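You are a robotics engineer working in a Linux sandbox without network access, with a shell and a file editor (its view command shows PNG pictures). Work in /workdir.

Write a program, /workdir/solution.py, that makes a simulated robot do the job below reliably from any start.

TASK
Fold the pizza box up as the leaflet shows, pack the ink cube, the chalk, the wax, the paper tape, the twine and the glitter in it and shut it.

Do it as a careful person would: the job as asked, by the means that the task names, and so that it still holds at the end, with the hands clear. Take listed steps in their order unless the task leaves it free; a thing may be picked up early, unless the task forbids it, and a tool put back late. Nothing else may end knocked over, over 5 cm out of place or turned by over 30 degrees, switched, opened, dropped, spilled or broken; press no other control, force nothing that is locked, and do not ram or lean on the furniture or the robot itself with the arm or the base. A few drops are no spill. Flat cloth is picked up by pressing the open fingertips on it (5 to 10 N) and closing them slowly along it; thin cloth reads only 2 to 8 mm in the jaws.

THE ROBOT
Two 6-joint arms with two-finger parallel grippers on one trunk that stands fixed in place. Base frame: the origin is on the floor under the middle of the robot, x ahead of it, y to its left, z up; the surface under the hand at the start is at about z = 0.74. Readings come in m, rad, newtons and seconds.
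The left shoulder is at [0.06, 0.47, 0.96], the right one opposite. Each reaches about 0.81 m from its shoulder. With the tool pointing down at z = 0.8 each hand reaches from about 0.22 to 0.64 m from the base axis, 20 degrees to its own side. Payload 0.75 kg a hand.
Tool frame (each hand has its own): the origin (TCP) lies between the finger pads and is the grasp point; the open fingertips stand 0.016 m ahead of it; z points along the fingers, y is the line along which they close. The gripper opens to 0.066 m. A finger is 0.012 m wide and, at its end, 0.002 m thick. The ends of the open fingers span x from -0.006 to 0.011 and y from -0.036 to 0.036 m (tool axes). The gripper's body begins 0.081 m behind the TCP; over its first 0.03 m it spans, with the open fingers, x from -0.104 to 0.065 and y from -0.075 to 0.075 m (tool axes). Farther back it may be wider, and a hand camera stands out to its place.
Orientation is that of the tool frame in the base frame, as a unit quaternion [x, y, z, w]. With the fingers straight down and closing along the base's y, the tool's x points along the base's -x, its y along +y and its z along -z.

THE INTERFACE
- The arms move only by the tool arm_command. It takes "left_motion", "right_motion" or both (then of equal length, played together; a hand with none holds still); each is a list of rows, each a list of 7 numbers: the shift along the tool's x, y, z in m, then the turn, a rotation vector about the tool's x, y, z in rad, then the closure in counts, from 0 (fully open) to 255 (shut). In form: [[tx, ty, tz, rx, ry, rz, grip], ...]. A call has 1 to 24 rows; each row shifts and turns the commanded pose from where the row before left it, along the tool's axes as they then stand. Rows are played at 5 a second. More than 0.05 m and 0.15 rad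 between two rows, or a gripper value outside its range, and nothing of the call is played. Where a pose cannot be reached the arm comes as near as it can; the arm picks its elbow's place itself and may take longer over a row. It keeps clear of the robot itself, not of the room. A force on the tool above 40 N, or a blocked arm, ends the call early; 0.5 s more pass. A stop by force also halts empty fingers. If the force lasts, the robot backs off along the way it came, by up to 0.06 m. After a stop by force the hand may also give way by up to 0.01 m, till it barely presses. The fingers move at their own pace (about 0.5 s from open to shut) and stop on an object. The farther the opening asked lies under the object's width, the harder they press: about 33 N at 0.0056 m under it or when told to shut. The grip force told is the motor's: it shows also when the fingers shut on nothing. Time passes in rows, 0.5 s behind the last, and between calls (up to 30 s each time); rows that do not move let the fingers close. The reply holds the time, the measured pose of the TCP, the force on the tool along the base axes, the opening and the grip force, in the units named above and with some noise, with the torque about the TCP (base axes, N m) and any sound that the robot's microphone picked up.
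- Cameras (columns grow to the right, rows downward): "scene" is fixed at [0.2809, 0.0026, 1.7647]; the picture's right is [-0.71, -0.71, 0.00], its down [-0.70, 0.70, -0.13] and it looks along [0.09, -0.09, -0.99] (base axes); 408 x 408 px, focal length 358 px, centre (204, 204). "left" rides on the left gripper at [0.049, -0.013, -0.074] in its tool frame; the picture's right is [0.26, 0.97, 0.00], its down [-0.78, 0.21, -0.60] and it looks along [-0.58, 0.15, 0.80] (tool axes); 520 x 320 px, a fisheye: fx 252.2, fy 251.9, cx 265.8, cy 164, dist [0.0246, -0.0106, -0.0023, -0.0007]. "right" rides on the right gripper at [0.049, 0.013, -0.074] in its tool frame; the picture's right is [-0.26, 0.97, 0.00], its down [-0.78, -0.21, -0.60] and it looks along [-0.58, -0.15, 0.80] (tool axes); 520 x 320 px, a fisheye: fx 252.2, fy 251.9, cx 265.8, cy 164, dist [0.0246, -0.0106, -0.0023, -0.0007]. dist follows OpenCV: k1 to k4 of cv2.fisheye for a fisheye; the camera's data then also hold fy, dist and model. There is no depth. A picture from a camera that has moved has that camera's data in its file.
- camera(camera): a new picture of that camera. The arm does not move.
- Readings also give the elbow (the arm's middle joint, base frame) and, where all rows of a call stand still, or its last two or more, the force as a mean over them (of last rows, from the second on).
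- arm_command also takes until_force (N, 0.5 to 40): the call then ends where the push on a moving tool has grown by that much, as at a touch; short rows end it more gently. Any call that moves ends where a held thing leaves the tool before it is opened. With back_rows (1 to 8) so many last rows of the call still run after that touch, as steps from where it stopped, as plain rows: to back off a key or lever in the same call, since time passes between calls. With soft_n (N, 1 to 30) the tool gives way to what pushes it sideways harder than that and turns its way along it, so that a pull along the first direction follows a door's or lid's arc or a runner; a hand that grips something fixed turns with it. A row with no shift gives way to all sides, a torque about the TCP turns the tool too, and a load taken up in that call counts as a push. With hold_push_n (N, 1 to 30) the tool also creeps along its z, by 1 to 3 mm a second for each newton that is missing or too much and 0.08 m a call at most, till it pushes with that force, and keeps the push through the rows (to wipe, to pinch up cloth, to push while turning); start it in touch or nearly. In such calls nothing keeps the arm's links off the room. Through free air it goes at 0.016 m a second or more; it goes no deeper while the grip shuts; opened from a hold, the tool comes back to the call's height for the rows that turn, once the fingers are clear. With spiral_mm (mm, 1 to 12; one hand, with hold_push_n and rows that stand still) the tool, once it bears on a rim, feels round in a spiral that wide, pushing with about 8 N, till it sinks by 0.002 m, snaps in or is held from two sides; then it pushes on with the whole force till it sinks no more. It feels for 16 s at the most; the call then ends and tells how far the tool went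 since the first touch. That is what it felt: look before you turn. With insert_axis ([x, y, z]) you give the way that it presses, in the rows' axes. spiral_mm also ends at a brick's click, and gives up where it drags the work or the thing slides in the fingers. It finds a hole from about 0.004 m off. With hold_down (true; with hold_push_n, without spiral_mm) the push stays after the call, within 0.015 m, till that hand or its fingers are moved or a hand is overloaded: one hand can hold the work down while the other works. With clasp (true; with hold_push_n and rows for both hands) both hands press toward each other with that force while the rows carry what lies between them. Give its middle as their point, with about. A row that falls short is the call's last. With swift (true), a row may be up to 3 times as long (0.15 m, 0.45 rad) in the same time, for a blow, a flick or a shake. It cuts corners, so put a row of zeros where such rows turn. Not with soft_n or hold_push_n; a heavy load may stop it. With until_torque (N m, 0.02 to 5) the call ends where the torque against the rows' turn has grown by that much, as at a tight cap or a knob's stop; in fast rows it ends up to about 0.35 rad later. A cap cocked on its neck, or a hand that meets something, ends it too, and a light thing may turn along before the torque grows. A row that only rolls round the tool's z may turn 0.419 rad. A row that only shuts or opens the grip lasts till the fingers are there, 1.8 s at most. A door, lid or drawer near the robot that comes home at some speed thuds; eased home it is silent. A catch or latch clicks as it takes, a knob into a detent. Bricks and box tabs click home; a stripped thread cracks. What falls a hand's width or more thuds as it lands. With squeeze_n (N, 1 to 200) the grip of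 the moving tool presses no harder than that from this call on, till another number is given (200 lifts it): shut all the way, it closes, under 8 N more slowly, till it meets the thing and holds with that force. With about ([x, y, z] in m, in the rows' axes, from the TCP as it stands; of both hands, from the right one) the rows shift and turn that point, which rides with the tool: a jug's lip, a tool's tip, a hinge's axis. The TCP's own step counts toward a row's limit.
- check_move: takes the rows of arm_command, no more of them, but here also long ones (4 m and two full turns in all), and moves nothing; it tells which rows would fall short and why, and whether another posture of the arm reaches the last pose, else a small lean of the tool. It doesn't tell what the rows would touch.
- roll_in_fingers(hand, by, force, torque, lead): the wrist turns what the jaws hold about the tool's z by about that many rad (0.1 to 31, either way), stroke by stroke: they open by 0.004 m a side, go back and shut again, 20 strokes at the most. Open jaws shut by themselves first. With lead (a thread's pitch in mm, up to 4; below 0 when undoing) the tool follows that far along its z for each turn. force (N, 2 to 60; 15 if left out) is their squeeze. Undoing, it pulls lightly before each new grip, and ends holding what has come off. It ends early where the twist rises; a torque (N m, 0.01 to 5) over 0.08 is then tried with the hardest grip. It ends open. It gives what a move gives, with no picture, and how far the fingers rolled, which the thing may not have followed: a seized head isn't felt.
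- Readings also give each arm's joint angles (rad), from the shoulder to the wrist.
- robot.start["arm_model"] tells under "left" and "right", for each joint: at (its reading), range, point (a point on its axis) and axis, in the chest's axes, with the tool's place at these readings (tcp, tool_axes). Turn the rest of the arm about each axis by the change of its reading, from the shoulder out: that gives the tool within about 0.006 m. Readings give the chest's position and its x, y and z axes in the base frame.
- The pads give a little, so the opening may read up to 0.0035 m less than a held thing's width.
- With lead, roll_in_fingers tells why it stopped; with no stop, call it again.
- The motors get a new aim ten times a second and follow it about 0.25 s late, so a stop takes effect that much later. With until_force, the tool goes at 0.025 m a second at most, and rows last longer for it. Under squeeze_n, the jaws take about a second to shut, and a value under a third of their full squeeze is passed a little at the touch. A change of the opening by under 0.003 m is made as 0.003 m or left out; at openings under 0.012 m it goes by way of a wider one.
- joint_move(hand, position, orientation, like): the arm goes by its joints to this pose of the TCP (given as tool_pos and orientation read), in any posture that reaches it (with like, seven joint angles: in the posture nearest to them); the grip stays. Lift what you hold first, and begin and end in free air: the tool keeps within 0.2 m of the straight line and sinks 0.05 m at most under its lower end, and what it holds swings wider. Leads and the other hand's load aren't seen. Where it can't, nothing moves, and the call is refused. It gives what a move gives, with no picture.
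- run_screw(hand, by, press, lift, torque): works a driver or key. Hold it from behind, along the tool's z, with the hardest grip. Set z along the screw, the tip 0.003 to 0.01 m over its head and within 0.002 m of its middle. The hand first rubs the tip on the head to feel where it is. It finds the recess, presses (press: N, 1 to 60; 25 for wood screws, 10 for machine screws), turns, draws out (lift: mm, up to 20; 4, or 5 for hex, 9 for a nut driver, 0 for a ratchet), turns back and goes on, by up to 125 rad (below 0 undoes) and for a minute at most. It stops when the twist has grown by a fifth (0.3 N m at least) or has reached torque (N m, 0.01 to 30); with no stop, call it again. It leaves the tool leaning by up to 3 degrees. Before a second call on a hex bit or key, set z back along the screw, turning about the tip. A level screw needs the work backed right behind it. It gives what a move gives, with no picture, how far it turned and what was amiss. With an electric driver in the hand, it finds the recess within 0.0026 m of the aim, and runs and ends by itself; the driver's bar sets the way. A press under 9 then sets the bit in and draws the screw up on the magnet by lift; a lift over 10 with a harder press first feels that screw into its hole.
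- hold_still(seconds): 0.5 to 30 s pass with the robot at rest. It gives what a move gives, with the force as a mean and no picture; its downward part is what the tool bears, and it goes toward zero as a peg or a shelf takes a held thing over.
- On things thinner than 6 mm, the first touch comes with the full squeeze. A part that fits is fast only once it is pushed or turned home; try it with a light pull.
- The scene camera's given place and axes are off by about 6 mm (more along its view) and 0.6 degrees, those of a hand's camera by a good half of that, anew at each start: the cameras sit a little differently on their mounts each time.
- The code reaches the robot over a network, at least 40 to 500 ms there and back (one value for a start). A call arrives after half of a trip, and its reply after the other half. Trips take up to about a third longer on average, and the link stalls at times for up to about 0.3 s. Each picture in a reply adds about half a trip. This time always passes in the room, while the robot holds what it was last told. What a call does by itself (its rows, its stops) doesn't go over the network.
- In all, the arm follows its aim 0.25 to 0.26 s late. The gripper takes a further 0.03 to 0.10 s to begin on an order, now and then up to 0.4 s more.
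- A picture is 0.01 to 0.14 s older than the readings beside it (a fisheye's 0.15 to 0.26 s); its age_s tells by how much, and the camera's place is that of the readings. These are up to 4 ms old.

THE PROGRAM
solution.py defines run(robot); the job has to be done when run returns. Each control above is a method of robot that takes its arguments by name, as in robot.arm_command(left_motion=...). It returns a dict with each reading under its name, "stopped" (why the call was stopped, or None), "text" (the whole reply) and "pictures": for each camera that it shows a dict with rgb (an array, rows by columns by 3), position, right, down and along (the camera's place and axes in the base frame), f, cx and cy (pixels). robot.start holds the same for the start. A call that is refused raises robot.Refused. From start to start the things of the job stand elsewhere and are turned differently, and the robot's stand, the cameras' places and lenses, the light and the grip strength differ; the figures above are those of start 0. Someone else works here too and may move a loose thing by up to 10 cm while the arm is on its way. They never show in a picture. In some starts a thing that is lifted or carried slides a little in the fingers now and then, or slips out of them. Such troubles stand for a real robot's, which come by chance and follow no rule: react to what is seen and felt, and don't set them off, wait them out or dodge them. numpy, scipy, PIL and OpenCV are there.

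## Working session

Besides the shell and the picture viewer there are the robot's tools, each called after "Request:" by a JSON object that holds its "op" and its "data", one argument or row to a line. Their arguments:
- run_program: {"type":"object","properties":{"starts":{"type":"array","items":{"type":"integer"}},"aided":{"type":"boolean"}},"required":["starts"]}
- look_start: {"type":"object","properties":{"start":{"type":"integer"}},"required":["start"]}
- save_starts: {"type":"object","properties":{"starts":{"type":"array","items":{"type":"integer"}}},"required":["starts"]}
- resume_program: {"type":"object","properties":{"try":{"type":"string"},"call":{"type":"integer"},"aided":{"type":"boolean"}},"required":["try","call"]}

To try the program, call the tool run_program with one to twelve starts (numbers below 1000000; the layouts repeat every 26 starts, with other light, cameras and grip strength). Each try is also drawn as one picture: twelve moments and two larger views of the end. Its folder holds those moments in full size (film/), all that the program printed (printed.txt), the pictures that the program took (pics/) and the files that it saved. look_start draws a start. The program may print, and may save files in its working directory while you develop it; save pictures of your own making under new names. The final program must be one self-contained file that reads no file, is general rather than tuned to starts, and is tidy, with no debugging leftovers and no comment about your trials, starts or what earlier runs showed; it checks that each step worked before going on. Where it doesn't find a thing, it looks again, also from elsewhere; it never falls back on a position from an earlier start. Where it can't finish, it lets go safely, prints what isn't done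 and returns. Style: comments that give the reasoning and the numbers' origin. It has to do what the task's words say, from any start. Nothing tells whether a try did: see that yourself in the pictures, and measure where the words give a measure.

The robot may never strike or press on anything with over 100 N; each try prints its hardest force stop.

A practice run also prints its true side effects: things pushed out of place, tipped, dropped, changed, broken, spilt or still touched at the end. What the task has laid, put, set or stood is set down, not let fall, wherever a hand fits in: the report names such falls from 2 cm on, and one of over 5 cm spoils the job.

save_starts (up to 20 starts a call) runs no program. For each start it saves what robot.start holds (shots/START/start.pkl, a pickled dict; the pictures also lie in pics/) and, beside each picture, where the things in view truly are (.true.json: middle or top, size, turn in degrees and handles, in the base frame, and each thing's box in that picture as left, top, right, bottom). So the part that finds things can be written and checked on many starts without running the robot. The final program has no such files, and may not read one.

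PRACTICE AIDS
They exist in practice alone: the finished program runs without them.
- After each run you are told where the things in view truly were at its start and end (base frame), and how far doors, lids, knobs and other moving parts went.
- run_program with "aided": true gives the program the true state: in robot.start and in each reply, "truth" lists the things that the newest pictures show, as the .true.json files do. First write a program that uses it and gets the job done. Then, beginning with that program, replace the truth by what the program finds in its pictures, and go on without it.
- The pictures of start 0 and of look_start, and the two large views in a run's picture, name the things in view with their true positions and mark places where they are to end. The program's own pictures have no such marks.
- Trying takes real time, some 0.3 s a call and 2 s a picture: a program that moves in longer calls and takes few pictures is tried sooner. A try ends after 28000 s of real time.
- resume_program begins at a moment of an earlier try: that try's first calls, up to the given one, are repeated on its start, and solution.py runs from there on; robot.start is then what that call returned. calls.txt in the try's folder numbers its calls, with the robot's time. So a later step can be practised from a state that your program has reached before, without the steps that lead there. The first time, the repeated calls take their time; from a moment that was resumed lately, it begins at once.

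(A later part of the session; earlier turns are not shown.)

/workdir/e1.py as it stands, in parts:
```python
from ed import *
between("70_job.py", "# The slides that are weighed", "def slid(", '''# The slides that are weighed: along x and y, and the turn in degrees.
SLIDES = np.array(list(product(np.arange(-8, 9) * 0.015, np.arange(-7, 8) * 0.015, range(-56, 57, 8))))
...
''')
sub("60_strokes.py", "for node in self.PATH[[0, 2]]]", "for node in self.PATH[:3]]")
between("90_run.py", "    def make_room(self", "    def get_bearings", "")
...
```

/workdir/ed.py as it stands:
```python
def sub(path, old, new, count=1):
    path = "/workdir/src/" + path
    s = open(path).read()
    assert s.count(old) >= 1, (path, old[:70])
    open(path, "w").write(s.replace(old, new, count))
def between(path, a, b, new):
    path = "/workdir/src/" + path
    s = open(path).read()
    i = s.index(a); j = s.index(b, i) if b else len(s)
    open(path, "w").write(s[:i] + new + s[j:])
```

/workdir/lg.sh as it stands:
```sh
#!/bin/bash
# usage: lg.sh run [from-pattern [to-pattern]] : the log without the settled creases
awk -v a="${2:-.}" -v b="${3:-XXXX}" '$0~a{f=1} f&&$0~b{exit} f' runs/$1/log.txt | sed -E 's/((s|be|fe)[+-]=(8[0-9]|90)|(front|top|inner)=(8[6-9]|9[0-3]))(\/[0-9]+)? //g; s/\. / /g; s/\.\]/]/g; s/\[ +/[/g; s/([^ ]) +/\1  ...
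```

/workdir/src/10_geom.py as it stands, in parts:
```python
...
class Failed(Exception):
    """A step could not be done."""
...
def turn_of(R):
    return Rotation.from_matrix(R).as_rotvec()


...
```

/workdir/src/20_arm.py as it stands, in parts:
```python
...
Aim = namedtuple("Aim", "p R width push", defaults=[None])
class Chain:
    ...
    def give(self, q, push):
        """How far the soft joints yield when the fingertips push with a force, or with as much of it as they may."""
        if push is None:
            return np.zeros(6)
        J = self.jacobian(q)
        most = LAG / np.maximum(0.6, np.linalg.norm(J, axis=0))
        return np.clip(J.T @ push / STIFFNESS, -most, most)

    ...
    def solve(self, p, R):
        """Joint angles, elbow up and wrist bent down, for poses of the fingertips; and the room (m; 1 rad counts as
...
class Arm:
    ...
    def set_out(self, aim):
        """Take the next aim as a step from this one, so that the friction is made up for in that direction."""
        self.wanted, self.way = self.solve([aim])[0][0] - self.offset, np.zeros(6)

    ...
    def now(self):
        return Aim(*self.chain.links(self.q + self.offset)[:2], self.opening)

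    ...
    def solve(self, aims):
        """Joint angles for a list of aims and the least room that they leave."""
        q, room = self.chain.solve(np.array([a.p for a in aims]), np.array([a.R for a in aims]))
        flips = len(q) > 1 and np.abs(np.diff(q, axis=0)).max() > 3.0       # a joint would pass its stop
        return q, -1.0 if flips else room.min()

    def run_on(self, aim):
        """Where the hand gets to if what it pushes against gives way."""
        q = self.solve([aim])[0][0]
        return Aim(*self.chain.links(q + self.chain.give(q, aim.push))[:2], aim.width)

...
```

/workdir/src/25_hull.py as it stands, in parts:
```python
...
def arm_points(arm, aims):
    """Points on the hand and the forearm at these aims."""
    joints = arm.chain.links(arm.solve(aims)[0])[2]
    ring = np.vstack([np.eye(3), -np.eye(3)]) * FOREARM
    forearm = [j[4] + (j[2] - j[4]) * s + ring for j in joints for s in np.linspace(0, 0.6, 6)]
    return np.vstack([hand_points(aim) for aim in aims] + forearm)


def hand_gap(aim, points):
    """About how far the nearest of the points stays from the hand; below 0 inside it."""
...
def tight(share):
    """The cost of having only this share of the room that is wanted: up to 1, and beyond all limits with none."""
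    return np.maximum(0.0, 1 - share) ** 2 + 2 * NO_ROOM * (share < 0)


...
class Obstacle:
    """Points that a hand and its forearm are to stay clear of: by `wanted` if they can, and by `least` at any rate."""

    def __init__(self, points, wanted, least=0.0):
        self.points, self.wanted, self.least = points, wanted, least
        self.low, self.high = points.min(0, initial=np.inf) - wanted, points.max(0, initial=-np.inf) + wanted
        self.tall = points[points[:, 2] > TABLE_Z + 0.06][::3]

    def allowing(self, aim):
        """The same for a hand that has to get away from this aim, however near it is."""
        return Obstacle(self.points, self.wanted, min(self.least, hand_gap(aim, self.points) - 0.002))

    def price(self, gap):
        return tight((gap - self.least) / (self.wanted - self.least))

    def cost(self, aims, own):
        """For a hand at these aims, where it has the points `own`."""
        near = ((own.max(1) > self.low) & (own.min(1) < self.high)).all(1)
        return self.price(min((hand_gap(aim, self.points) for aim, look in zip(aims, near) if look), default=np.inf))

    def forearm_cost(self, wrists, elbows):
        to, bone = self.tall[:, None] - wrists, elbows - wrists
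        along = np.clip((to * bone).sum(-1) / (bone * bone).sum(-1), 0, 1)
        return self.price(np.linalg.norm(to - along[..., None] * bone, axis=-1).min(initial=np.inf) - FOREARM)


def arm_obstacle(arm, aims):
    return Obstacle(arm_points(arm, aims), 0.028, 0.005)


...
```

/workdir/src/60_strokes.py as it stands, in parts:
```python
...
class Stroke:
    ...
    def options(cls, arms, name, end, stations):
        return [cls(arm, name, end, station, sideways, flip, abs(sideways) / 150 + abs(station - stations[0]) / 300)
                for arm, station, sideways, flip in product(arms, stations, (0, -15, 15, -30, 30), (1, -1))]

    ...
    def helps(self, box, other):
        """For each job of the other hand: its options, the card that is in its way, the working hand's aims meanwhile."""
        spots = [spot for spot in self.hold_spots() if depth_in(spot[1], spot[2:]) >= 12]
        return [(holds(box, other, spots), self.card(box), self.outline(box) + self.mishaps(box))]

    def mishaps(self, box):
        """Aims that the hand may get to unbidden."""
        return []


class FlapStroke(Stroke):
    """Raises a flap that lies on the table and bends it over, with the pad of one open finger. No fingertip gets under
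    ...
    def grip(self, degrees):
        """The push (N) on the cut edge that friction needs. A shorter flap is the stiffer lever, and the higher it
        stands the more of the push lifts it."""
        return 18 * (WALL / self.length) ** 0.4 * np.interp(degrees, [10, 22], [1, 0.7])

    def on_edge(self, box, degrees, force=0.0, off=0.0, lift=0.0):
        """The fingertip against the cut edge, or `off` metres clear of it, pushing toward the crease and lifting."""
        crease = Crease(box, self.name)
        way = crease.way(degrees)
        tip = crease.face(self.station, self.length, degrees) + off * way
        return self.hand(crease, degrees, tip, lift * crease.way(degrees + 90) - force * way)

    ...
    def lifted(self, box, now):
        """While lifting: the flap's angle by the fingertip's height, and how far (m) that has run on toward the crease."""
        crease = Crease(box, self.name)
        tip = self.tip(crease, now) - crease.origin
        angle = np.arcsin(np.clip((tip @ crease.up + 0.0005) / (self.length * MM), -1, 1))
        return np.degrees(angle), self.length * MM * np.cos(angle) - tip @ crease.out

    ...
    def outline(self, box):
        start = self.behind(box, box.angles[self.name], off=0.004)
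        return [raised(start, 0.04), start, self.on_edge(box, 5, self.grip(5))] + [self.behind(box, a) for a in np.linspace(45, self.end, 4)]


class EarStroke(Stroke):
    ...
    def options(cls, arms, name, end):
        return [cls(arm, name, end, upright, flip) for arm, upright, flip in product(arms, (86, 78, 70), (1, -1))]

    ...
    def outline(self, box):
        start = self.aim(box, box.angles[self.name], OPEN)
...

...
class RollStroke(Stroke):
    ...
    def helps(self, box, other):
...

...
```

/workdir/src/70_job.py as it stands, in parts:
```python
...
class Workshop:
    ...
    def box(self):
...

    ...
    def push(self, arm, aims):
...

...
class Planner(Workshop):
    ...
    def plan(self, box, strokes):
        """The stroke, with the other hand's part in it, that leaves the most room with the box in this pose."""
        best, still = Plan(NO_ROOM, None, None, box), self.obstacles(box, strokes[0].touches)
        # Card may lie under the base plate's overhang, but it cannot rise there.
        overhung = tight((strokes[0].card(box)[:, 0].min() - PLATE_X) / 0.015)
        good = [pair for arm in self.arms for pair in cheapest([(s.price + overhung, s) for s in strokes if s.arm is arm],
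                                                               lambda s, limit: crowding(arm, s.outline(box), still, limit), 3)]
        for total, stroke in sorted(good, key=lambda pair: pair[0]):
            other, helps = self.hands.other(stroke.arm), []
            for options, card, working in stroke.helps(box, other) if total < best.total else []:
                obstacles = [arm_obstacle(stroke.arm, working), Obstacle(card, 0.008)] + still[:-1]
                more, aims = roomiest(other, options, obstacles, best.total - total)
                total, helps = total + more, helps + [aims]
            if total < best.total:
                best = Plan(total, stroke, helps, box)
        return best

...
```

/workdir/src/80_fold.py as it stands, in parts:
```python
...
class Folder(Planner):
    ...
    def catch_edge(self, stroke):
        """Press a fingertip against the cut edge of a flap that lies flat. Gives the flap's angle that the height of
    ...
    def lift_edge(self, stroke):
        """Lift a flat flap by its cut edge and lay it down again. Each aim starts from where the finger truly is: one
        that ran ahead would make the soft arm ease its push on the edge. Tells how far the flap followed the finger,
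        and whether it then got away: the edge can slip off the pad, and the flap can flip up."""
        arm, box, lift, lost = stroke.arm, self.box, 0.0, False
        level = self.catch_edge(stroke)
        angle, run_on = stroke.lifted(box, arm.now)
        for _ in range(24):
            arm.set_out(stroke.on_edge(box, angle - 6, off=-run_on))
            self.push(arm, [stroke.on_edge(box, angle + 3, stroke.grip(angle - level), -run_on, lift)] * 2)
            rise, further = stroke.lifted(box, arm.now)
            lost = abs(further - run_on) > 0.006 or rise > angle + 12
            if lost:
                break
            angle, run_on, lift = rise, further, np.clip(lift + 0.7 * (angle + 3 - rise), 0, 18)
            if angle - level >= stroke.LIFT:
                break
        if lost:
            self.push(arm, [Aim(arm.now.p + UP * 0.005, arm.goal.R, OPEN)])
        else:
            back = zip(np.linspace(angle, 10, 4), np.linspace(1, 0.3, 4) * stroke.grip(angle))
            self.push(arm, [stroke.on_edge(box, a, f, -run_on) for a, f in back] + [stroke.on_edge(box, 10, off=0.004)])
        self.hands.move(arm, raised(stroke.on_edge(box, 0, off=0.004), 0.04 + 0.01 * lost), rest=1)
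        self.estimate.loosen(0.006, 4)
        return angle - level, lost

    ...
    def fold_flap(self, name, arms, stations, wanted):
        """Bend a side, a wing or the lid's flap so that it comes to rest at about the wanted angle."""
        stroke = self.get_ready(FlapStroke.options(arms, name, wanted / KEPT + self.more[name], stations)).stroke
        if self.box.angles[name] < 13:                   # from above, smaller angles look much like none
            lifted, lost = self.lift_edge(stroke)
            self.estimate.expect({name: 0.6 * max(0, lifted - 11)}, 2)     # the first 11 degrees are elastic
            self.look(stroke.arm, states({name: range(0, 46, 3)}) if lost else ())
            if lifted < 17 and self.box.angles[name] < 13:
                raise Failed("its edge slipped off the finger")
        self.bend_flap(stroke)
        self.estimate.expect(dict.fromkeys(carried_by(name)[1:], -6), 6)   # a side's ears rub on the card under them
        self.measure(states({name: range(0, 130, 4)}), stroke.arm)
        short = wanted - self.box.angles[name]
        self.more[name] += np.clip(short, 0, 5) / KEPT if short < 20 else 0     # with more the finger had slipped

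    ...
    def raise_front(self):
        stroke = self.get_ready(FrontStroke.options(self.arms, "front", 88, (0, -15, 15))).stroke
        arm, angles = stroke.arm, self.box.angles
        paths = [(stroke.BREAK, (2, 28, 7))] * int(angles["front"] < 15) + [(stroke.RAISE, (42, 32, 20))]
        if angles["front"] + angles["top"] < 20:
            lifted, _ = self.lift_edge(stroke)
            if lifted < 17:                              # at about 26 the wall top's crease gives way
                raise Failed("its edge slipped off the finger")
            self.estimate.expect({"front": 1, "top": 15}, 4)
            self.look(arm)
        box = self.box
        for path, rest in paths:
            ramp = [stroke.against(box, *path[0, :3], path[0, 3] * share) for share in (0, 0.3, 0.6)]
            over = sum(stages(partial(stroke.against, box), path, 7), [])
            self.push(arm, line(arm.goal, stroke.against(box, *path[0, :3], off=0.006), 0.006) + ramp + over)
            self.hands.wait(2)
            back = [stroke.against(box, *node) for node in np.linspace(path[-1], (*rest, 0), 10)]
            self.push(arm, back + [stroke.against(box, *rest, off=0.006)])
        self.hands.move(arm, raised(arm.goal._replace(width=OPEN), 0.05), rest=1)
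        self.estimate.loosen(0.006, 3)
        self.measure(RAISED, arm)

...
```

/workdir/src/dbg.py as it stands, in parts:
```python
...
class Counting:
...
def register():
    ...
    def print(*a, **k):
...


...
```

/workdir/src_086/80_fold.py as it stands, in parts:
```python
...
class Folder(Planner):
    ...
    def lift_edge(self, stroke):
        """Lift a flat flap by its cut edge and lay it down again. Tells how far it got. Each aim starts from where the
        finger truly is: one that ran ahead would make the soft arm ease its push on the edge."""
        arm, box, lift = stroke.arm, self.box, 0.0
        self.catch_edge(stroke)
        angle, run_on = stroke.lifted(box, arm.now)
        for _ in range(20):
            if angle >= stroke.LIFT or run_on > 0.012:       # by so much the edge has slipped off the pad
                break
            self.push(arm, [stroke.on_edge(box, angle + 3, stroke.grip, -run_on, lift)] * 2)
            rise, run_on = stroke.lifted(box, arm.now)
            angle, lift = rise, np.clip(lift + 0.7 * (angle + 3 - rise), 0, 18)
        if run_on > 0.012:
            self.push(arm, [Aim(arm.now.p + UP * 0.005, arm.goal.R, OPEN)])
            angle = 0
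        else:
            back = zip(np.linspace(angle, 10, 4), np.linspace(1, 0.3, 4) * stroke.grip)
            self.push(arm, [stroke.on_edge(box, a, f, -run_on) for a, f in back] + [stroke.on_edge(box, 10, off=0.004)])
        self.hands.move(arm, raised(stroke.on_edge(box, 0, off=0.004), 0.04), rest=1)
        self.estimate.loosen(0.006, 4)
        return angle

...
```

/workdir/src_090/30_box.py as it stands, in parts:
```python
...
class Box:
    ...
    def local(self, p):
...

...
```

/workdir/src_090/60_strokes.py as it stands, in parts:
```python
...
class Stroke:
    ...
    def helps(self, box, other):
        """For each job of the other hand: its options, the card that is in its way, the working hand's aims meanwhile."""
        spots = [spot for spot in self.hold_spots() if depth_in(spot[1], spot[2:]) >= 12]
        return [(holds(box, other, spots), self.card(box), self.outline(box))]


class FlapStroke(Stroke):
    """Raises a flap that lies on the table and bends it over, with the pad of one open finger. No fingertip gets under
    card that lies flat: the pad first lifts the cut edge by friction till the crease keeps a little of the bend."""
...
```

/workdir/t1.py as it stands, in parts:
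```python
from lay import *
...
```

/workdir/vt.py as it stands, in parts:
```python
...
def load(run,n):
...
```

```bash
cd /workdir && cat t33.py; ls runs/092_start8/*.pkl | head -40 | tr '\n' ' '; grep -n "36[2-5]" runs/092_start8/calls.txt | head -5 | cut -c1-300; cat ex/t1.py | head -60
```

```text
from lay import *
register(); job=pickle.load(open('runs/090_start19/at0503.pkl','rb'))[1]
th=THINGS[0]; seen=job.things[th]; print(seen, job.box.origin, job.box.yaw, job.leaflet)
walls = [name for name in NAMES if name not in carried_by("back")]
around = job.clutter(th) + [Obstacle(job.box.standing(walls), 0.006, -0.001), Obstacle(job.box.standing(carried_by("back")), 0.025, 0.004)]
for arm in job.arms:
    for price,g in grasps(th,seen):
        c=crowding(arm,[raised(g,0.06),g],around)
        if c<9: print(arm.name,round(bearing(g.R[:,1])),g.R[:,2].round(2),'%.2f'%c,why(arm,[raised(g,0.06),g],around))
t0=time.time(); job.slide=lambda s: print(s); job.make_way(th); print(time.time()-t0)
runs/092_start8/at0000.pkl runs/092_start8/at0026.pkl runs/092_start8/at0059.pkl runs/092_start8/at0106.pkl runs/092_start8/at0125.pkl runs/092_start8/at0150.pkl runs/092_start8/at0177.pkl runs/092_start8/at0196.pkl runs/092_start8/at0242.pkl runs/092_start8/at0292.pkl runs/092_start8/at0337.pkl runs/092_start8/at0394.pkl runs/092_start8/at0438.pkl runs/092_start8/at0467.pkl runs/092_start8/at0480.pkl runs/092_start8/at0492.pkl runs/092_start8/at0506.pkl runs/092_start8/at0518.pkl runs/092_start8/at0533.pkl runs/092_start8/at0545.pkl runs/092_start8/at0558.pkl runs/092_start8/at0563.pkl runs/092_start8/cam0003.pkl runs/092_start8/cam0004.pkl runs/092_start8/cam0006.pkl runs/092_start8/cam0008.pkl runs/092_start8/cam0011.pkl runs/092_start8/cam0013.pkl runs/092_start8/cam0016.pkl runs/092_start8/cam0018.pkl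 runs/092_start8/cam0021.pkl runs/092_start8/cam0023.pkl runs/092_start8/cam0025.pkl runs/092_start8/cam0026.pkl runs/092_start8/cam0028.pkl runs/092_start8/cam0033.pkl runs/092_start8/cam0034.pkl runs/092_start8/cam0051.pkl runs/092_start8/cam0059.pkl runs/092_start8/cam0063.pkl 138:138 364.0 s arm_command
139:139 364.4 s camera
362:362 969.6 s arm_command
363:363 971.0 s arm_command
364:364 972.0 s arm_command


def run(robot):
    job = resume_job(robot, "/workdir/runs/090_start9/at0230.pkl")
    cam, pic, known, truth, mean, cov = pickle.load(open("/workdir/runs/090_start9/cam0284.pkl", "rb"))
    H, E = job.hands, job.estimate
    E.believe(mean, cov)
    H.take(robot.start)
    for arm in job.arms:
        arm.restart(arm.q)
    H.left.width, H.right.width = OPEN, 0.0
    job.measure(ROLLED + UNROLLED)
    job.TRIES = 3
    go_on(job, "roll the front", "roll the front")
```

```bash
cd /workdir && cat src/dbg.py
```

```text
# ---- development helpers
import pickle, time, sys, types, traceback
np.set_printoptions(precision=1, suppress=True, linewidth=200)
TN = {"right side": "side-", "left side": "side+", "right back ear": "back ear-", "left back ear": "back ear+",
      "right front ear": "front ear-", "left front ear": "front ear+", "right lid wing": "wing-", "left lid wing": "wing+",
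      "back wall": "back", "front wall": "front", "wall top": "top", "inner wall": "inner", "lid": "lid", "lid flap": "flap"}
short = lambda k: k.replace("front ear", "fe").replace("back ear", "be").replace("side", "s").replace("wing", "w")
LOGF = None


def log(*a):
    global LOGF
    if LOGF is None:
        LOGF = open("log.txt", "a")
    print(*a, file=LOGF, flush=True)


def truth_of(reply):
    out = {}
    for t in reply.get("truth") or []:
        n = t["name"]
        if n == "pizza box":
            out["box"] = (*t["centre"], wrap(t["yaw"] + 90), t["tilt"])
        elif n.startswith("pizza box ") and "now" in t:
            out[TN.get(n[10:], n[10:])] = t["now"]
        elif n in [x.name for x in THINGS]:
            out[n] = (*t["centre"], t["yaw"], t.get("tilt", 0))
    return out


def draw(view, box, tg=None, sc=2):
    im = cv2.resize(view.picture["rgb"][..., ::-1], None, fx=sc, fy=sc, interpolation=cv2.INTER_CUBIC)
    for n in NAMES:
        uv = view.project(box.on(n, RINGS[n]))
        cv2.polylines(im, [np.round(np.clip((uv + 0.5) * sc - 0.5, -4000, 4000) * 8).astype("i4")], True, (255, 128, 0), 1, cv2.LINE_AA, 3)
    if tg is not None:
        for u in tg:
            cv2.circle(im, tuple(np.round((u + 0.5) * sc - 0.5).astype(int)), 1, (0, 200, 0), -1)
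    return im


class Counting:
    def __init__(self, robot):
        self._r, self.n, self.start, self.Refused, self.truth = robot, 0, robot.start, robot.Refused, {}
        self.known, self.job, self.t = {}, None, 0

    def __getattr__(self, name):
        def call(**kw):
            try:
                r = getattr(self._r, name)(**kw)
            except self.Refused as e:
                log("   !! refused after call", self.n, name, str(e)[:200]); raise
            self.n += 1
            self.t = r.get("t", self.t)
            self.truth = truth_of(r); self.known.update(self.truth)
            if name == "camera" and self.job is not None:
                E = self.job.estimate
                pickle.dump((kw["camera"], r["pictures"][kw["camera"]], dict(self.known), dict(self.truth), E.mean.copy(), E.cov.astype("f8")), open(f"cam{self.n:04d}.pkl", "wb"))
            if r.get("stopped"):
                log("   !! call", self.n, name, "stopped:", r["stopped"][:150])
            if r.get("heard"):
                log("   !! call", self.n, "heard", r["heard"])
            for l in r["text"].split("\n"):
                if name != "camera" and l and not l.startswith(("left_", "right_", "t:", "chest", "left joints", "right joints", "stops so far", "stopped", "heard", "truth")):
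                    log("   !! call", self.n, "text:", l[:250])
            if VERBOSE and name == "arm_command" and self.job is not None:
                PENDING.append(self.n)
            return r
        return call


VERBOSE, PENDING = True, []


def register():
    m = types.ModuleType("devsol")
    for k, v in list(globals().items()):
        if isinstance(v, type) and v.__module__ in ("<run_path>", "__main__", "solution", "devsol", "lay", "builtins", __name__):
            v.__module__ = "devsol"
            setattr(m, k, v)
    sys.modules["devsol"] = m


def save_state(name, job):
    register()
    keep, job.hands.robot = job.hands.robot, None
    pickle.dump((keep.n, job), open(name + ".pkl", "wb"))
    job.hands.robot = keep


def load_state(path, robot):
    register()
    robot.n, job = pickle.load(open(path, "rb"))
    job.hands.robot, robot.job = robot, job
    job.__dict__.setdefault("pressure", HOLD); job.__dict__.setdefault("tried", Counter()); job.__dict__.setdefault("casts", {"left": [], "right": [], "scene": []})
    if "things" in job.__dict__:
        old, job.loose, job.stowed = job.__dict__.pop("things"), {}, {}
        for k, v in old.items(): job.note(k, v)
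    return job


def tstr(W, both=False):
    t = W.hands.robot.truth
    f = (lambda k: f"{short(k)}={round(t[k])}/{round(W.box.angles[k])}") if both else (lambda k: f"{short(k)}={round(t[k])}")
    return " ".join(f(k) for k in CREASES if k in t and (abs(t[k]) > 1.5 or both and abs(W.box.angles[k]) > 2))


def err(W):
    t = W.hands.robot.truth.get("box")
    return np.r_[(W.box.origin - t[:3])[:2] * 1000, W.box.yaw - t[3]] if t else "?"


def _wrap(cls, name, after=None, before=None):
    old = getattr(cls, name)
    def new(self, *a, **k):
        if before: before(self, *a, **k)
        t0 = time.process_time()
        out = old(self, *a, **k)
        if after: after(self, out, time.process_time() - t0, *a, **k)
        return out
    setattr(cls, name, new)


def _n(W): return f"[{W.hands.robot.n}]"
def _pose(b): return np.r_[b.origin[:2] * 1000, b.yaw].round()


def instrument():
    def fit(E, out, dt, camera, *a, **k): E.last = f"{out[3]:.2f}"
    _wrap(Estimate, "fit", fit)
    _wrap(Workshop, "look", lambda W, out, dt, arm, sought=None, **k: log(_n(W), "look", arm.name[0], list(sought[0]) if sought else "", out, W.estimate.last, "err", err(W), tstr(W, True), f"{dt:.1f}s"))
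    _wrap(Workshop, "watch", lambda W, out, dt, *a: out and log(_n(W), "watch: MOVED", _pose(W.box), err(W)))
    def survey(W, out, dt, *a):
        t = W.hands.robot.truth
        log(_n(W), "survey", _pose(W.box), W.estimate.last, err(W), "boards", len(W.boards), "leaflet", W.leaflet and np.round(np.array(W.leaflet)[:, :2] * 1000).tolist(),
            " ".join(f"{k.name[:5]}:{s.score:.2f}" + (f"/{np.linalg.norm(s.foot[:2] - t[k.name][:2]) * 1000:.0f}" if k.name in t else "") for k, s in W.things.items()), f"{dt:.1f}s")
    _wrap(Workshop, "survey", survey)
    _wrap(Planner, "slide", None, lambda W, s: log(_n(W), "slide", _pose(W.box), "by", s.move * [1000, 1000, 1], "bow", s.bow))
    def arranged(W, plan, dt, strokes, **k):
        s = plan.stroke
        log(_n(W), f"plan {s.name} {s.arm.name} {plan.total:.2f} st={s.station} sw={s.sideways} flip={s.flip} up={getattr(s, 'upright', '')} end={s.end:.0f}", _pose(plan.box),
            [plan.box.local(h[-1].p).round() for h in plan.helps], f"{dt:.1f}s")
    _wrap(Planner, "arrange", arranged)
    _wrap(Folder, "lift_edge", lambda W, out, dt, s: log(_n(W), "lifted", round(out[0]), "LOST" * int(out[1]), tstr(W)))
    def sight(W, out, dt, view, colours, thing, near, radius):
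        t, s = W.hands.robot.truth.get(thing.name), W.things[thing]
        log(_n(W), "sight", thing.name, out, f"{s.score:.2f}", (s.foot * 1000).round(), round(s.yaw), "local", W.box.local(s.foot).round(), "err", t and ((s.foot[:2] - t[:2]) * 1000).round(), t and round(t[3]), t and t[4])
    _wrap(Packer, "sight", sight)
    _wrap(Packer, "plan_errand", lambda W, out, dt, thing: log(_n(W), "errand none") if not (e := out[1]) else log(_n(W), "errand %.2f" % out[0], e.arm.name, e.slot, "via", len(e.via), "lean", round(np.degrees(np.arccos(-e.grasp.R[2, 2]))), "jaws", round(bearing(e.grasp.R[:, 1])), "->", round(bearing(e.place.R[:, 1]) - W.box.yaw), f"{dt:.1f}s"))

    def followed(H, out, dt, paths, *a, **k):
        W = H.robot.job
        if W is None or min(arm.goal.p[2] for arm in paths) > TABLE_Z + 0.11 and not sys._getframe(2).f_code.co_name.endswith("lid"): return
        f = sys._getframe(2)
        while f.f_code.co_name in ("move", "push", "rub", "new", "press"): f = f.f_back
        log("     ", _n(W), f.f_code.co_name, *[f"{arm.name[0]} {W.box.local(arm.now.p).round()} lag {((arm.now.p - arm.goal.p) @ W.box.axes * 1000).round()} F {arm.force.round()} o {arm.opening * 1000:.0f}" for arm in paths], "|", tstr(W), err(W))
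    _wrap(Hands, "follow", followed)
    def begin(W, step):
        log(f"== {_n(W)} t={W.hands.robot.t:.0f} cpu={time.process_time():.0f} {step.what}")
        save_state(f"at{W.hands.robot.n:04d}", W)
    _wrap(Job, "carry_out", None, begin)
    _wrap(Workshop, "withdraw", None, lambda W: log(_n(W), "WITHDRAW", "".join(traceback.format_exception(sys.last_exc)[-3:]) if getattr(sys, "last_exc", None) else ""))
    global print
    import builtins
    def print(*a, **k):
        if "file" not in k: log("PRINT", *a)
        builtins.print(*a, **k)


def start_job(robot):
    instrument()
    robot = Counting(robot)
    job = robot.job = Job(robot)
    return job


def resume_job(robot, path):
    instrument()
    return load_state(path, Counting(robot))


def go_on(job, first, last=None):
    """Carry out the steps from the one whose words hold `first`, up to and with the one that holds `last`."""
    steps = job.steps(job.arms)
    names = [s.what for s in steps]
    i = [k for k, n in enumerate(names) if first in n][0]
    j = [k for k, n in enumerate(names) if last in n][-1] if last else len(names)
    for s in steps[i:j + 1]:
        if not job.carry_out(s):
            print("gave up:", s.what); return False
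    return True


_run = run


def run(robot):
    instrument()
    robot = Counting(robot)
    init = Job.__init__
    def new(self, r):
        init(self, r); robot.job = self
    Job.__init__ = new
    _run(robot)
    log("END", robot.n, robot.t, time.process_time())
```

```bash
cd /workdir && cat lay.py | head -30; cat > t34.py <<'E'
from lay import *
register(); job=pickle.load(open('runs/092_start8/at0292.pkl','rb'))[1]
job=pickle.load(open('runs/092_start8/at0337.pkl','rb'))[1]
L,R=job.hands.left,job.hands.right
plan=job.plan(job.box, FlapStroke.options([L],"wing+",167,(184,164,204)))
s=plan.stroke; box=job.box
print(plan.total,s.station,s.sideways,s.flip,box.local(plan.helps[0][-1].p))
hold=plan.helps[0][-1]
for lift in (0,5,10):
  for deg in (18,25):
    m=L.run_on(s.on_edge(box,deg,s.grip(deg),lift=lift))
    print(lift,deg,box.local(m.p).round(), 'gap',hand_gap(hold,arm_points(L,[m])), hand_gap(m,arm_points(R,[hold])), np.degrees(turn_of(m.R@s.on_edge(box,deg).R.T)))
print(s.grip(18), L.chain.give(L.solve([s.on_edge(box,18)])[0][0], s.on_edge(box,18,s.grip(18)).push)*1000)
E
export OMP_NUM_THREADS=1 OPENBLAS_NUM_THREADS=1; python3 t34.py
```

```text
import json,glob,pickle,time,sys,numpy as np
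exec(''.join(open(f).read() for f in sorted(glob.glob('/workdir/src/[0-9]*.py'))+['/workdir/src/dbg.py']))
def layout(i):
    T={}
    for f in glob.glob(f'/workdir/shots/{i}/**/*.true.json',recursive=True):
        j=json.load(open(f)); j=j if isinstance(j,list) else j.get('things',j)
        for t in j: T[t['name']]=t
    b=T['pizza box']
    box=Box(np.array([*b['centre'][:2],0.7415]),about(UP,wrap(b['yaw']+90)),{n:0 for n in CREASES})
    return box,T,pickle.load(open(f'/workdir/shots/{i}/start.pkl','rb'))
class Dummy:
    def __init__(s,start): s.start=start
def shop(i,cls):
    box,T,s=layout(i)
    W=cls(Dummy(s)); E=W.estimate
    E.mean[E.POSE]=[*box.origin[:2],np.radians(box.yaw)]
    for trio in (THINGS[:3],THINGS[3:]):
        c=np.array([T[t.name]['centre'] for t in trio]); d=max((a-b for a in c for b in c),key=np.linalg.norm)
        tb=[t for k,t in T.items() if k.endswith('board') and np.linalg.norm(np.array(t['centre'])-c.mean(0))<0.05]
        mid,yaw=(np.array(tb[0]['centre']),tb[0]['yaw']+90) if tb else (c.mean(0),bearing(d))
        W.boards.append(np.array([*mid[:2],0.748])+rectangle(0.24,0.085)@about(UP,yaw).T)
        for t in trio: W.loose[t]=Sighting(1,np.array([*T[t.name]['centre'][:2],0.748]),T[t.name]['yaw'])
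    pic=s['pictures']['scene']; C=Colours(pic,[]); v=View(pic)
    move,*_=find_box(v,C,box,[-2,0,2]); v=v.moved(np.array([-move[0],-move[1],0,0,0,0]))
    W.leaflet=find_leaflet(v,C,box_outlines(box)+W.boards)
    return W
def why(arm, aims, obstacles):
    postures, room = arm.solve(aims)
    own = np.array([hand_points(aim) for aim in aims]); x, z = own[..., 0], own[..., 2]
    return "room %.0f plate %.0f table %.0f"%(room*1000, 1000*np.maximum(x - PLATE_X, z - PLATE_Z).min(), 1000*(z[:, -len(BODY_POINTS):].min() - TABLE_Z)), [round(1000*min(hand_gap(a,p) for a in aims)) for p in [PLATE_EDGE]+[o.points for o in obstacles]]
1.784200670936518 164 0 1 [164.  -32.5   6.6]
0 18 [136.  41.  15.] gap 0.01115153232403128 0.012832703723475114 [-2.1  0.4 -3. ]
0 25 [140.  47.  16.] gap 0.014162022625324192 0.011846124790810375 [-1.6  0.5 -2.5]
5 18 [136.  35.  22.] gap 0.002024587706901282 0.005814730415864139 [-3.  -0.2 -3.2]
5 25 [139.  39.  23.] gap 0.004094309601414908 0.0048669326583341554 [-2.5  0.  -2.9]
10 18 [135.  28.  29.] gap -0.003940854672824845 -0.0010251970714122982 [-3.9 -0.7 -3.5]
10 25 [137.  31.  30.] gap -0.0019113662456767405 -0.0020046627654342064 [-3.5 -0.5 -3.2]
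15.784966239548494 [ 78.2   2.   -8.2  39.6 -14.1   3.3]
```

```bash
cd /workdir && ls runs/092_start8 | grep -v pkl; grep -rhi "hardest" runs/09*/*.txt runs/08*/*.txt 2>/dev/null | head; ./lg.sh 092_start16 | sed -n '30,46p;84,97p;262,274p'
```

```text
calls.txt
film
film.png
log.txt
pics
printed.txt
solution.py
stops so far: 1, the hardest at 40 N
{'stopped': None, 't': 894.1, 'left_tool_pos': [0.4088, -0.0614, 0.7619], 'left_orientation': [0.639, 0.68, -0.258, 0.252], 'left_wrist_force': [-5.6, 5.1, 0.3], 'left_torque': [-0.08, -0.16, 0.26], 'left_opening': 0.0, 'left_grasp_force': 26.2, 'left_joint angles': [0.855, 0.967, 0.0, 1.211, 0.941, 0.564, -1.374], 'left_elbow': [0.2438, 0.2579, 1.0807], 'right_tool_pos': [0.5178, -0.0995, 0.7582], 'right_orientation': [0.761, 0.598, 0.167, -0.189], 'right_wrist_force': [-4.9, -1.8, -0.2], 'right_torque': [0.15, -0.19, -0.14], 'right_opening': 0.0657, 'right_grasp_force': 0.1, 'right_joint angles': [0.543, 0.923, 0.0, 1.215, 0.602, 0.794, 1.967], 'right_elbow': [0.2961, -0.3281, 1.094], "left joints allow a turn about the tool's z of": [1.571, -4.363], "right joints allow a turn about the tool's z of": [1.047, -4.887], 'chest position': [0.0001, 0.0002, 0.9599], 'chest axes': [[1.0, 0.0, 0.0], [0.0, 1.0, 0.0], [0.0, 0.0, 1.0]], 'stops so far': '1, the hardest at 40 N'}
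6 1.2 [-13.2  16.9  28.7] None ['stops so far: 1, the hardest at 40 N']
7 1.1 [ 7.7 -8.5 -1.9] stopped in row 2 (left hand): the force on the tool passed its limit at 40 N (the readings are from after the stop); the commanded pose is now the measured one ['stops so far: 2, the hardest at 40 N', 'stopped in row 2 (left hand): the force on the tool passed its limit at 40 N (the readings are from after the stop); the commanded pose is now the measured one']
 [41] lift_edge r [-26 -92 8] lag [-1 -0 -0] F [-5 -10 -10] o 66 l [-25 26 7] lag [-0 0 -1] F [8 6 28] o 0 | s-=3 [-3.2 1.1 -0.9]
 [42] lift_edge r [-26 -92 8] lag [-1 0 -1] F [-6 -10 -11] o 66 l [-25 26 7] lag [-0 1 -1] F [8 6 28] o 0 | s-=4 [-3.2 1.1 -0.9]
 [43] lift_edge r [-26 -92 10] lag [-1 0 1] F [-10 -12 -12] o 66 l [-25 26 7] lag [-0 1 -1] F [13 1 27] o 0 | s-=6 [-3.2 0.1 -0.9]
 [44] lift_edge r [-26 -92 10] lag [-1 -0 -0] F [-10 -15 -12] o 66 l [-25 26 7] lag [-1 1 -1] F [14 1 28] o 0 | s-=7 [-3.2 0.1 -0.9]
 [45] lift_edge r [-26 -91 11] lag [-1 0 -0] F [-8 -14 -11] o 66 l [-25 27 7] lag [-0 1 -1] F [18 -1 28] o 0 | s-=9 [-3.2 0.1 -0.9]
 [46] lift_edge r [-26 -91 12] lag [-1 0 0] F [-11 -16 -12] o 66 l [-25 27 7] lag [-1 1 -1] F [13 1 28] o 0 | s-=10 [-3.2 0.1 -0.9]
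 [47] lift_edge r [-26 -90 15] lag [-1 0 2] F [-13 -17 -11] o 66 l [-25 27 7] lag [-1 1 -1] F [13 3 29] o 0 | s-=14 [-3.2 0.1 -0.9]
 [48] lift_edge r [-26 -89 18] lag [-1 1 3] F [-10 -16 -10] o 66 l [-25 27 7] lag [-1 1 -1] F [12 2 27] o 0 | s-=19 [-3.2 0.1 -0.9]
 [49] lift_edge r [-26 -89 20] lag [-1 0 1] F [-10 -14 -8] o 66 l [-25 27 7] lag [-1 1 -1] F [8 4 28] o 0 | s-=22 [-3.2 0.1 -0.9]
 [50] lift_edge r [-25 -97 11] lag [-0 -1 0] F [5 7 -6] o 66 l [-25 27 7] lag [-1 1 -1] F [1 -1 25] o 0 | s-=7 [-3.2 0.1 -0.9]
 [51] lift_edge r [-24 -97 44] lag [1 -1 1] F [0 1 -8] o 66 | s-=7 [-3.2 0.1 -0.9]
[51] lifted 23 s-=7
[52] look r True 0.74 err [-2.2 0.8 -0.9] s-=7/7 0.2s
 !! call 54 arm_command stopped: stopped in row 2 (left hand): the force on the tool passed its limit at 40 N (the readings are from after the stop); the commanded pose is now the mea
PRINT fold the right side up: stopped in row 2 (left hand): the force on the tool passed its limit at 40 N (the readings are from after the stop)
[54] WITHDRAW 
 [55] withdraw l [-25 27 8] lag [0 0 -0] F [0 0 2] o 0 | s-=11 [-7.2 -2.2 0.1]
[103] look r ['side-'] True 0.80 err [-4.2 1.1 -1.1] fe-=-29/-6 0.8s
== [103] t=220 cpu=27 fold the left side up
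 [104] let_go l [-39 64 52] lag [2 3 0] F [11 -10 -7] o 0 | fe-=-29 be-=-29 [-3.2 0.1 -1.1]
[104] plan side+ left 1.35 st=-50 sw=-30 flip=1 up= end=147 [398 -106 -33] [array([-30., -29., 5])] 0.7s
 [107] travel r [-15 -53 58] lag [1 -1 -1] F [2 2 4] o 0 | fe-=-29 be-=-29 [-3.2 0.1 -1.1]
[108] look r True 0.57 err [-4.8 1.7 -1 ] fe-=-29/-6 be-=-29/-15 0.3s
 [109] hold r [-29 -28 6] lag [1 0 1] F [-5 -5 12] o 0 | fe-=-29 be-=-29 [-5.8 1.7 -1 ]
 [110] hold r [-29 -28 6] lag [0 0 -1] F [0 0 21] o 0 | fe-=-29 be-=-29 [-5.8 1.7 -1 ]
 [111] travel l [-45 96 47] lag [1 -1 1] F [-6 8 4] o 66 | fe-=-29 be-=-29 [-5.8 1.7 -1 ]
[113] look l True 0.84 err [-5.2 1.2 -1.2] fe-=-29/-6 be-=-29/-15 0.2s
 [114] catch_edge l [-44 97 7] lag [1 4 1] F [-4 12 9] o 66 r [-29 -28 6] lag [0 -0 -1] F [-0 0 26] o 0 | fe-=-29 be-=-29 [-5.2 1.2 -1.2]
 !! call 115 arm_command stopped: stopped in row 4 (right hand): the force on the tool passed its limit at 40 N (the readings are from after the stop); the commanded pose is now the me
PRINT fold the left side up: stopped in row 4 (right hand): the force on the tool passed its limit at 40 N (the readings are from after the stop)
[115] WITHDRAW 
 [318] roll_front l [-129 49 58] lag [-0 -1 1] F [0 -1 4] o 0 | front=45 top=23 [-2.1 -1.4 -0.6]
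 [319] roll_front l [-76 51 75] lag [2 -0 1] F [6 -10 -4] o 0 r [8 -28 5] lag [0 0 -1] F [-1 -1 24] o 0 | front=72 top=30 inner=3 [-2.1 -1.4 -0.6]
 [320] roll_front l [-62 52 54] lag [4 1 0] F [1 -2 7] o 50 r [8 -28 5] lag [0 0 -1] F [-0 -1 23] o 0 | top=47 inner=9 fe+=94 fe-=92 [-2.1 -1.4 -0.6]
 [321] roll_front l [-58 52 45] lag [2 1 -1] F [-6 7 7] o 50 r [8 -28 5] lag [0 0 -1] F [-2 -4 25] o 0 | top=59 inner=11 fe+=96 fe-=93 [-2.1 -1.4 -0.6]
 [322] roll_front l [-56 52 35] lag [0 1 -2] F [-4 6 8] o 53 r [8 -28 5] lag [0 -0 -1] F [-4 -3 26] o 0 | top=74 inner=12 fe+=98 fe-=94 [-2.1 -1.4 -0.6]
 [323] roll_front l [-56 52 23] lag [-1 1 -4] F [-4 7 8] o 53 r [9 -28 5] lag [0 0 -1] F [3 3 25] o 0 | inner=15 fe+=98 fe-=95 [-2.1 -1.4 -0.6]
 [324] roll_front l [-58 52 14] lag [-2 1 -5] F [-4 7 7] o 48 r [9 -28 5] lag [0 -0 -1] F [0 1 24] o 0 | top=98 inner=25 s+=91 fe+=93 s-=91 fe-=93 [-2.1 -1.4 -0.6]
 [325] roll_front l [-58 51 13] lag [-1 1 -2] F [-4 9 6] o 39 r [8 -28 5] lag [0 -0 -1] F [-2 0 25] o 0 | top=98 inner=36 s+=91 fe+=91 s-=91 fe-=91 [-2.1 -1.4 -0.6]
 [326] roll_front l [-57 51 14] lag [2 1 1] F [-5 8 6] o 30 r [8 -28 5] lag [0 -0 -1] F [-0 2 26] o 0 | top=98 inner=43 s+=91 s-=91 [-2.1 -0.4 -0.6]
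 [327] rock l [-58 51 15] lag [4 -0 2] F [-11 12 3] o 35 | top=98 inner=45 s+=91 s-=91 [-2.1 -0.4 -0.6]
 !! call 328 arm_command stopped: stopped in row 2 (right hand): the force on the tool passed its limit at 40 N (the readings are from after the stop); the commanded pose is now the me
PRINT roll the front wall over and lock it: stopped in row 2 (right hand): the force on the tool passed its limit at 40 N (the readings are from after the stop)
[328] WITHDRAW 
```

```bash
cd /workdir && cp -r src src_092 && cat > /tmp/e.py <<'E'
from ed import *
sub('25_hull.py','''    """Points that a hand and its forearm are to stay clear of: by `wanted` if they can, and by `least` at any rate."""

    def __init__(self, points, wanted, least=0.0):
        self.points, self.wanted, self.least = points, wanted, least''','''    """Points that a hand and its forearm are to stay clear of: by `wanted` if they can, and by `least` at any rate."""

    def __init__(self, points, wanted, least=0.0, weight=1):
        self.points, self.wanted, self.least, self.weight = points, wanted, least, weight''')
sub('25_hull.py','''        return tight((gap - self.least) / (self.wanted - self.least))''','''        return self.weight * tight((gap - self.least) / (self.wanted - self.least))''')
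sub('60_strokes.py','''self.outline(box) + self.mishaps(box))]

    def mishaps(self, box):
        """Aims that the hand may get to unbidden."""
        return []''','''self.outline(box))]

    def hazards(self, box):
        """Obstacles for the other hand where this one may get to unbidden."""
        return []''')
sub('60_strokes.py','''    def mishaps(self, box):
        return [self.arm.run_on(self.on_edge(box, 18, self.grip(18)))]''','''    def hazards(self, box):
        """A flap may flip up while it is lifted; the hand then runs on by as much as its joints have yielded."""
        end = self.arm.run_on(self.on_edge(box, 20, self.grip(20), lift=8))
        return [Obstacle(arm_points(self.arm, [end]), 0.03, -0.04, weight=4)]''')
sub('70_job.py','''[arm_obstacle(stroke.arm, working), Obstacle(card, 0.008)] + still[:-1]''','''[arm_obstacle(stroke.arm, working), Obstacle(card, 0.008), *stroke.hazards(box), *still[:-1]]''')
between('80_fold.py','''        arm, box, lift, lost = stroke.arm, self.box, 0.0, False''','''        if lost:
            self.push(arm, [Aim(arm.now.p''','''        arm, box, lift = stroke.arm, self.box, 0.0
        level = self.catch_edge(stroke)
        angle, run_on = stroke.lifted(box, arm.now)
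        lost = run_on > 0.02                             # more than the belief's error: the finger rode over the card
        for _ in range(24):
            if lost or angle - level >= stroke.LIFT:
                break
            arm.set_out(stroke.on_edge(box, angle - 6, off=-run_on))
            self.push(arm, [stroke.on_edge(box, angle + 3, stroke.grip(angle - level), -run_on, lift)] * 2)
            rise, further = stroke.lifted(box, arm.now)
            lost = abs(further - run_on) > 0.006 or rise > angle + 12
            if not lost:
                angle, run_on, lift = rise, further, np.clip(lift + 0.7 * (angle + 3 - rise), 0, 18)
''')
sub('80_fold.py','''            lifted, _ = self.lift_edge(stroke)
            if lifted < 17:                              # at about 26 the wall top's crease gives way
                raise Failed("its edge slipped off the finger")
''','''            lifted, lost = self.lift_edge(stroke)
            if lifted < 17 and not lost:                 # the edge gets away when the wall top's crease gives
                raise Failed("its edge does not come up")
''')
E
python3 /tmp/e.py; cat ed.py; sed -n '/def lift_edge/,/def bend_flap/p' src/80_fold.py; ./lg.sh 092_start13 | sed -n '170,200p;378,425p' | grep -v lift_edge
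```

```text
def sub(path, old, new, count=1):
    path = "/workdir/src/" + path
    s = open(path).read()
    assert s.count(old) >= 1, (path, old[:70])
    open(path, "w").write(s.replace(old, new, count))
def between(path, a, b, new):
    path = "/workdir/src/" + path
    s = open(path).read()
    i = s.index(a); j = s.index(b, i) if b else len(s)
    open(path, "w").write(s[:i] + new + s[j:])
    def lift_edge(self, stroke):
        """Lift a flat flap by its cut edge and lay it down again. Each aim starts from where the finger truly is: one
        that ran ahead would make the soft arm ease its push on the edge. Tells how far the flap followed the finger,
        and whether it then got away: the edge can slip off the pad, and the flap can flip up."""
        arm, box, lift = stroke.arm, self.box, 0.0
        level = self.catch_edge(stroke)
        angle, run_on = stroke.lifted(box, arm.now)
        lost = run_on > 0.02                             # more than the belief's error: the finger rode over the card
        for _ in range(24):
            if lost or angle - level >= stroke.LIFT:
                break
            arm.set_out(stroke.on_edge(box, angle - 6, off=-run_on))
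            self.push(arm, [stroke.on_edge(box, angle + 3, stroke.grip(angle - level), -run_on, lift)] * 2)
            rise, further = stroke.lifted(box, arm.now)
            lost = abs(further - run_on) > 0.006 or rise > angle + 12
            if not lost:
                angle, run_on, lift = rise, further, np.clip(lift + 0.7 * (angle + 3 - rise), 0, 18)
        if lost:
            self.push(arm, [Aim(arm.now.p + UP * 0.005, arm.goal.R, OPEN)])
        else:
            back = zip(np.linspace(angle, 10, 4), np.linspace(1, 0.3, 4) * stroke.grip(angle))
            self.push(arm, [stroke.on_edge(box, a, f, -run_on) for a, f in back] + [stroke.on_edge(box, 10, off=0.004)])
        self.hands.move(arm, raised(stroke.on_edge(box, 0, off=0.004), 0.04 + 0.01 * lost), rest=1)
        self.estimate.loosen(0.006, 4)
        return angle - level, lost

    def bend_flap(self, stroke):
[190] look l True 0.90 err [4.2 1.3 0.1] 0.2s
 [191] hold l [42 -38 7] lag [-4 -3 1] F [-2 3 12] o 0 | [4.2 2.3 0.1]
 [192] hold l [42 -38 7] lag [0 -0 -1] F [-4 3 26] o 0 | [4.2 2.3 0.1]
 [194] travel r [-128 -13 44] lag [-3 2 0] F [0 0 3] o 66 | [4.2 2.3 0.1]
[196] look r True 0.93 err [4.1 2.1 0.1] 0.2s
 [197] catch_edge r [-123 -13 3] lag [-4 2 -1] F [-7 -8 10] o 66 l [42 -38 7] lag [0 -0 -1] F [6 -1 25] o 0 | [4.1 2.1 0.1]
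 [198] catch_edge r [-118 -15 5] lag [1 0 -2] F [-5 2 -8] o 66 l [42 -38 7] lag [0 -0 -1] F [4 8 26] o 0 | [4.1 2.1 0.1]
[210] lifted 22 LOST be-=86
[211] look r True 0.89 err [4.5 1.6 0.6] front=1/-3 top=0/8 0.2s
 [213] raise_front r [-90 -19 51] lag [9 -4 6] F [-6 -9 1] o 52 l [42 -38 7] lag [0 0 -1] F [3 4 24] o 0 | [4.5 1.6 0.6]
 [215] raise_front r [-121 -12 21] lag [-2 3 1] F [5 9 -5] o 66 l [42 -38 7] lag [0 -0 -1] F [-2 4 26] o 0 | [4.5 1.6 0.6]
 [217] raise_front r [-35 -17 56] lag [1 -2 -1] F [-7 -10 2] o 36 l [42 -37 7] lag [0 0 -0] F [-1 -0 23] o 0 | [4.5 1.6 0.6]
 [219] raise_front r [-92 -10 53] lag [-1 5 1] F [6 10 -4] o 49 l [42 -37 7] lag [0 0 -1] F [1 -1 24] o 0 | [4.5 1.6 0.6]
 [220] raise_front r [-94 -11 102] lag [-3 4 0] F [1 1 -7] o 66 | [4.5 1.6 0.6]
[221] look r ['front', 'top', 'inner'] True 0.90 err [4.6 1.3 0.6] front=0/-2 top=0/4 0.7s
PRINT raise the front wall: not as it should be yet
[221] WITHDRAW 
 [222] withdraw l [42 -38 7] lag [-0 -1 1] F [7 -5 -4] o 0 | [4.6 2.3 0.6]
 [223] withdraw l [47 -26 61] lag [-2 0 -1] F [10 -9 -8] o 0 | [4.6 2.3 0.6]
[425] look r True 0.91 err [3.9 -0.6 0.2] w-=94/95 0.2s
 [426] hold r [119 2 6] lag [-3 2 -0] F [-2 -6 10] o 0 | w+=96 w-=94 [3.9 -0.6 0.2]
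 [427] hold r [119 1 6] lag [-0 -1 -0] F [3 2 25] o 0 | w+=96 w-=94 [3.9 0.4 0.2]
 [428] travel l [237 -9 47] lag [-3 -5 1] F [-6 4 3] o 66 | w+=96 w-=94 [3.9 0.4 0.2]
[430] look l True 0.91 err [4 0.3 0.2] w+=96/97 w-=94/94 0.2s
 [431] catch_edge l [234 -7 6] lag [-1 -2 -0] F [8 -4 -4] o 66 r [118 1 6] lag [-0 -0 -1] F [1 0 26] o 0 | w+=96 w-=94 [4 0.3 0.2]
 [432] catch_edge l [233 -5 6] lag [-3 -0 -1] F [32 -6 -4] o 66 r [117 2 6] lag [-1 0 -1] F [-7 6 28] o 0 | w+=96 w-=94 [5 1.3 0.2]
[444] lifted 25 w+=96 w-=94
[445] look l True 0.82 err [3.7 -0.3 0.9] flap=1/7 w+=96/97 w-=94/94 0.3s
 [447] bend_flap l [195 -21 21] lag [-30 -16 -5] F [13 -9 -7] o 24 r [118 3 6] lag [-6 0 -1] F [-6 -3 24] o 0 | flap=3 w+=96 w-=94 [5.7 0.7 -0.1]
 [449] bend_flap l [234 -9 64] lag [-1 -4 1] F [3 -2 -6] o 24 r [118 3 6] lag [-6 0 -1] F [-5 -5 26] o 0 | flap=3 w+=96 w-=94 [5.7 -0.3 -0.1]
 [450] bend_flap l [234 -9 67] lag [-1 -5 4] F [13 -7 -6] o 66 | flap=3 w+=96 w-=94 [5.7 -0.3 -0.1]
[451] look l ['flap'] True 0.86 err [4.3 -0.9 0.7] flap=3/16 w+=96/97 w-=94/94 0.6s
PRINT fold the lid's flap up: not as it should be yet
[451] WITHDRAW 
 [452] withdraw l [231 -17 70] lag [-4 -4 2] F [4 -3 -6] o 66 | flap=3 w+=96 w-=94 [4.3 -0.9 0.7]
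 [455] withdraw r [117 1 6] lag [-2 -1 1] F [7 16 -6] o 0 | flap=3 w+=96 w-=94 [5.3 0.1 0.7]
 [456] withdraw r [103 -0 60] lag [-4 1 -0] F [6 16 -6] o 0 | flap=3 w+=96 w-=94 [5.3 0.1 0.7]
 [457] withdraw r [103 1 101] lag [-4 3 1] F [1 2 -6] o 0 | flap=3 w+=96 w-=94 [5.3 0.1 0.7]
[463] survey [268 69 6] 0.97 [2.6 1 0.5] boards 2 leaflet [[623.0, -211.0], [683.0, 280.0]] ink c:0.70/2 chalk:0.91/0 wax:0.49/2 paper:0.57/4 twine:0.93/6 glitt:0.84/6 7.3s
 [464] travel l [226 22 82] lag [-2 -2 2] F [-10 9 2] o 66 | flap=3 w+=96 w-=94 [2.6 1 0.5]
[465] look l ['flap'] True 0.83 err [1.5 -0 0.6] flap=3/30 w+=96/98 w-=94/93 0.7s
[465] plan flap left 1.29 st=25 sw=-15 flip=1 up= end=112 [267 68 7] [array([122., 5., 6])] 0.6s
 [468] travel r [80 -5 50] lag [-3 1 -1] F [-3 -10 4] o 0 | w-=94 [1.5 -0 0.6]
[469] look r True 0.87 err [2.4 0.2 0.7] w-=94/94 0.3s
 [470] hold r [123 5 6] lag [1 0 -0] F [-3 -11 9] o 0 | flap=3 w+=96 w-=94 [2.4 0.2 0.7]
 [471] hold r [124 5 6] lag [0 -0 -0] F [3 4 24] o 0 | flap=3 w+=96 w-=94 [2.4 0.2 0.7]
 [472] travel l [233 16 54] lag [-3 -3 1] F [-11 7 2] o 66 | flap=3 w+=96 w-=94 [2.4 0.2 0.7]
[474] look l True 0.84 err [2.9 0.5 0.6] flap=3/30 w+=96/97 w-=94/94 0.3s
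 [476] bend_flap l [198 4 22] lag [-27 -16 -4] F [15 -10 -6] o 24 r [124 5 6] lag [0 -0 -1] F [-1 5 26] o 0 | flap=3 w+=96 w-=94 [2.9 0.5 0.6]
 [478] bend_flap l [232 16 62] lag [-3 -4 -1] F [0 -1 -7] o 27 r [123 4 6] lag [-0 -0 -0] F [2 2 24] o 0 | flap=4 w+=96 w-=94 [2.9 0.5 0.6]
 [479] bend_flap l [233 15 65] lag [-2 -5 2] F [13 -10 -4] o 66 | flap=4 w+=96 w-=94 [2.9 0.5 0.6]
[480] look l ['flap'] True 0.99 err [3.7 -0.9 0.5] flap=4/1 w+=96/97 w-=94/94 0.6s
PRINT fold the lid's flap up: not as it should be yet
[480] WITHDRAW 
 [481] withdraw l [230 12 68] lag [-3 -4 2] F [11 -9 -4] o 66 | flap=4 w+=96 w-=94 [3.7 -0.9 0.5]
```

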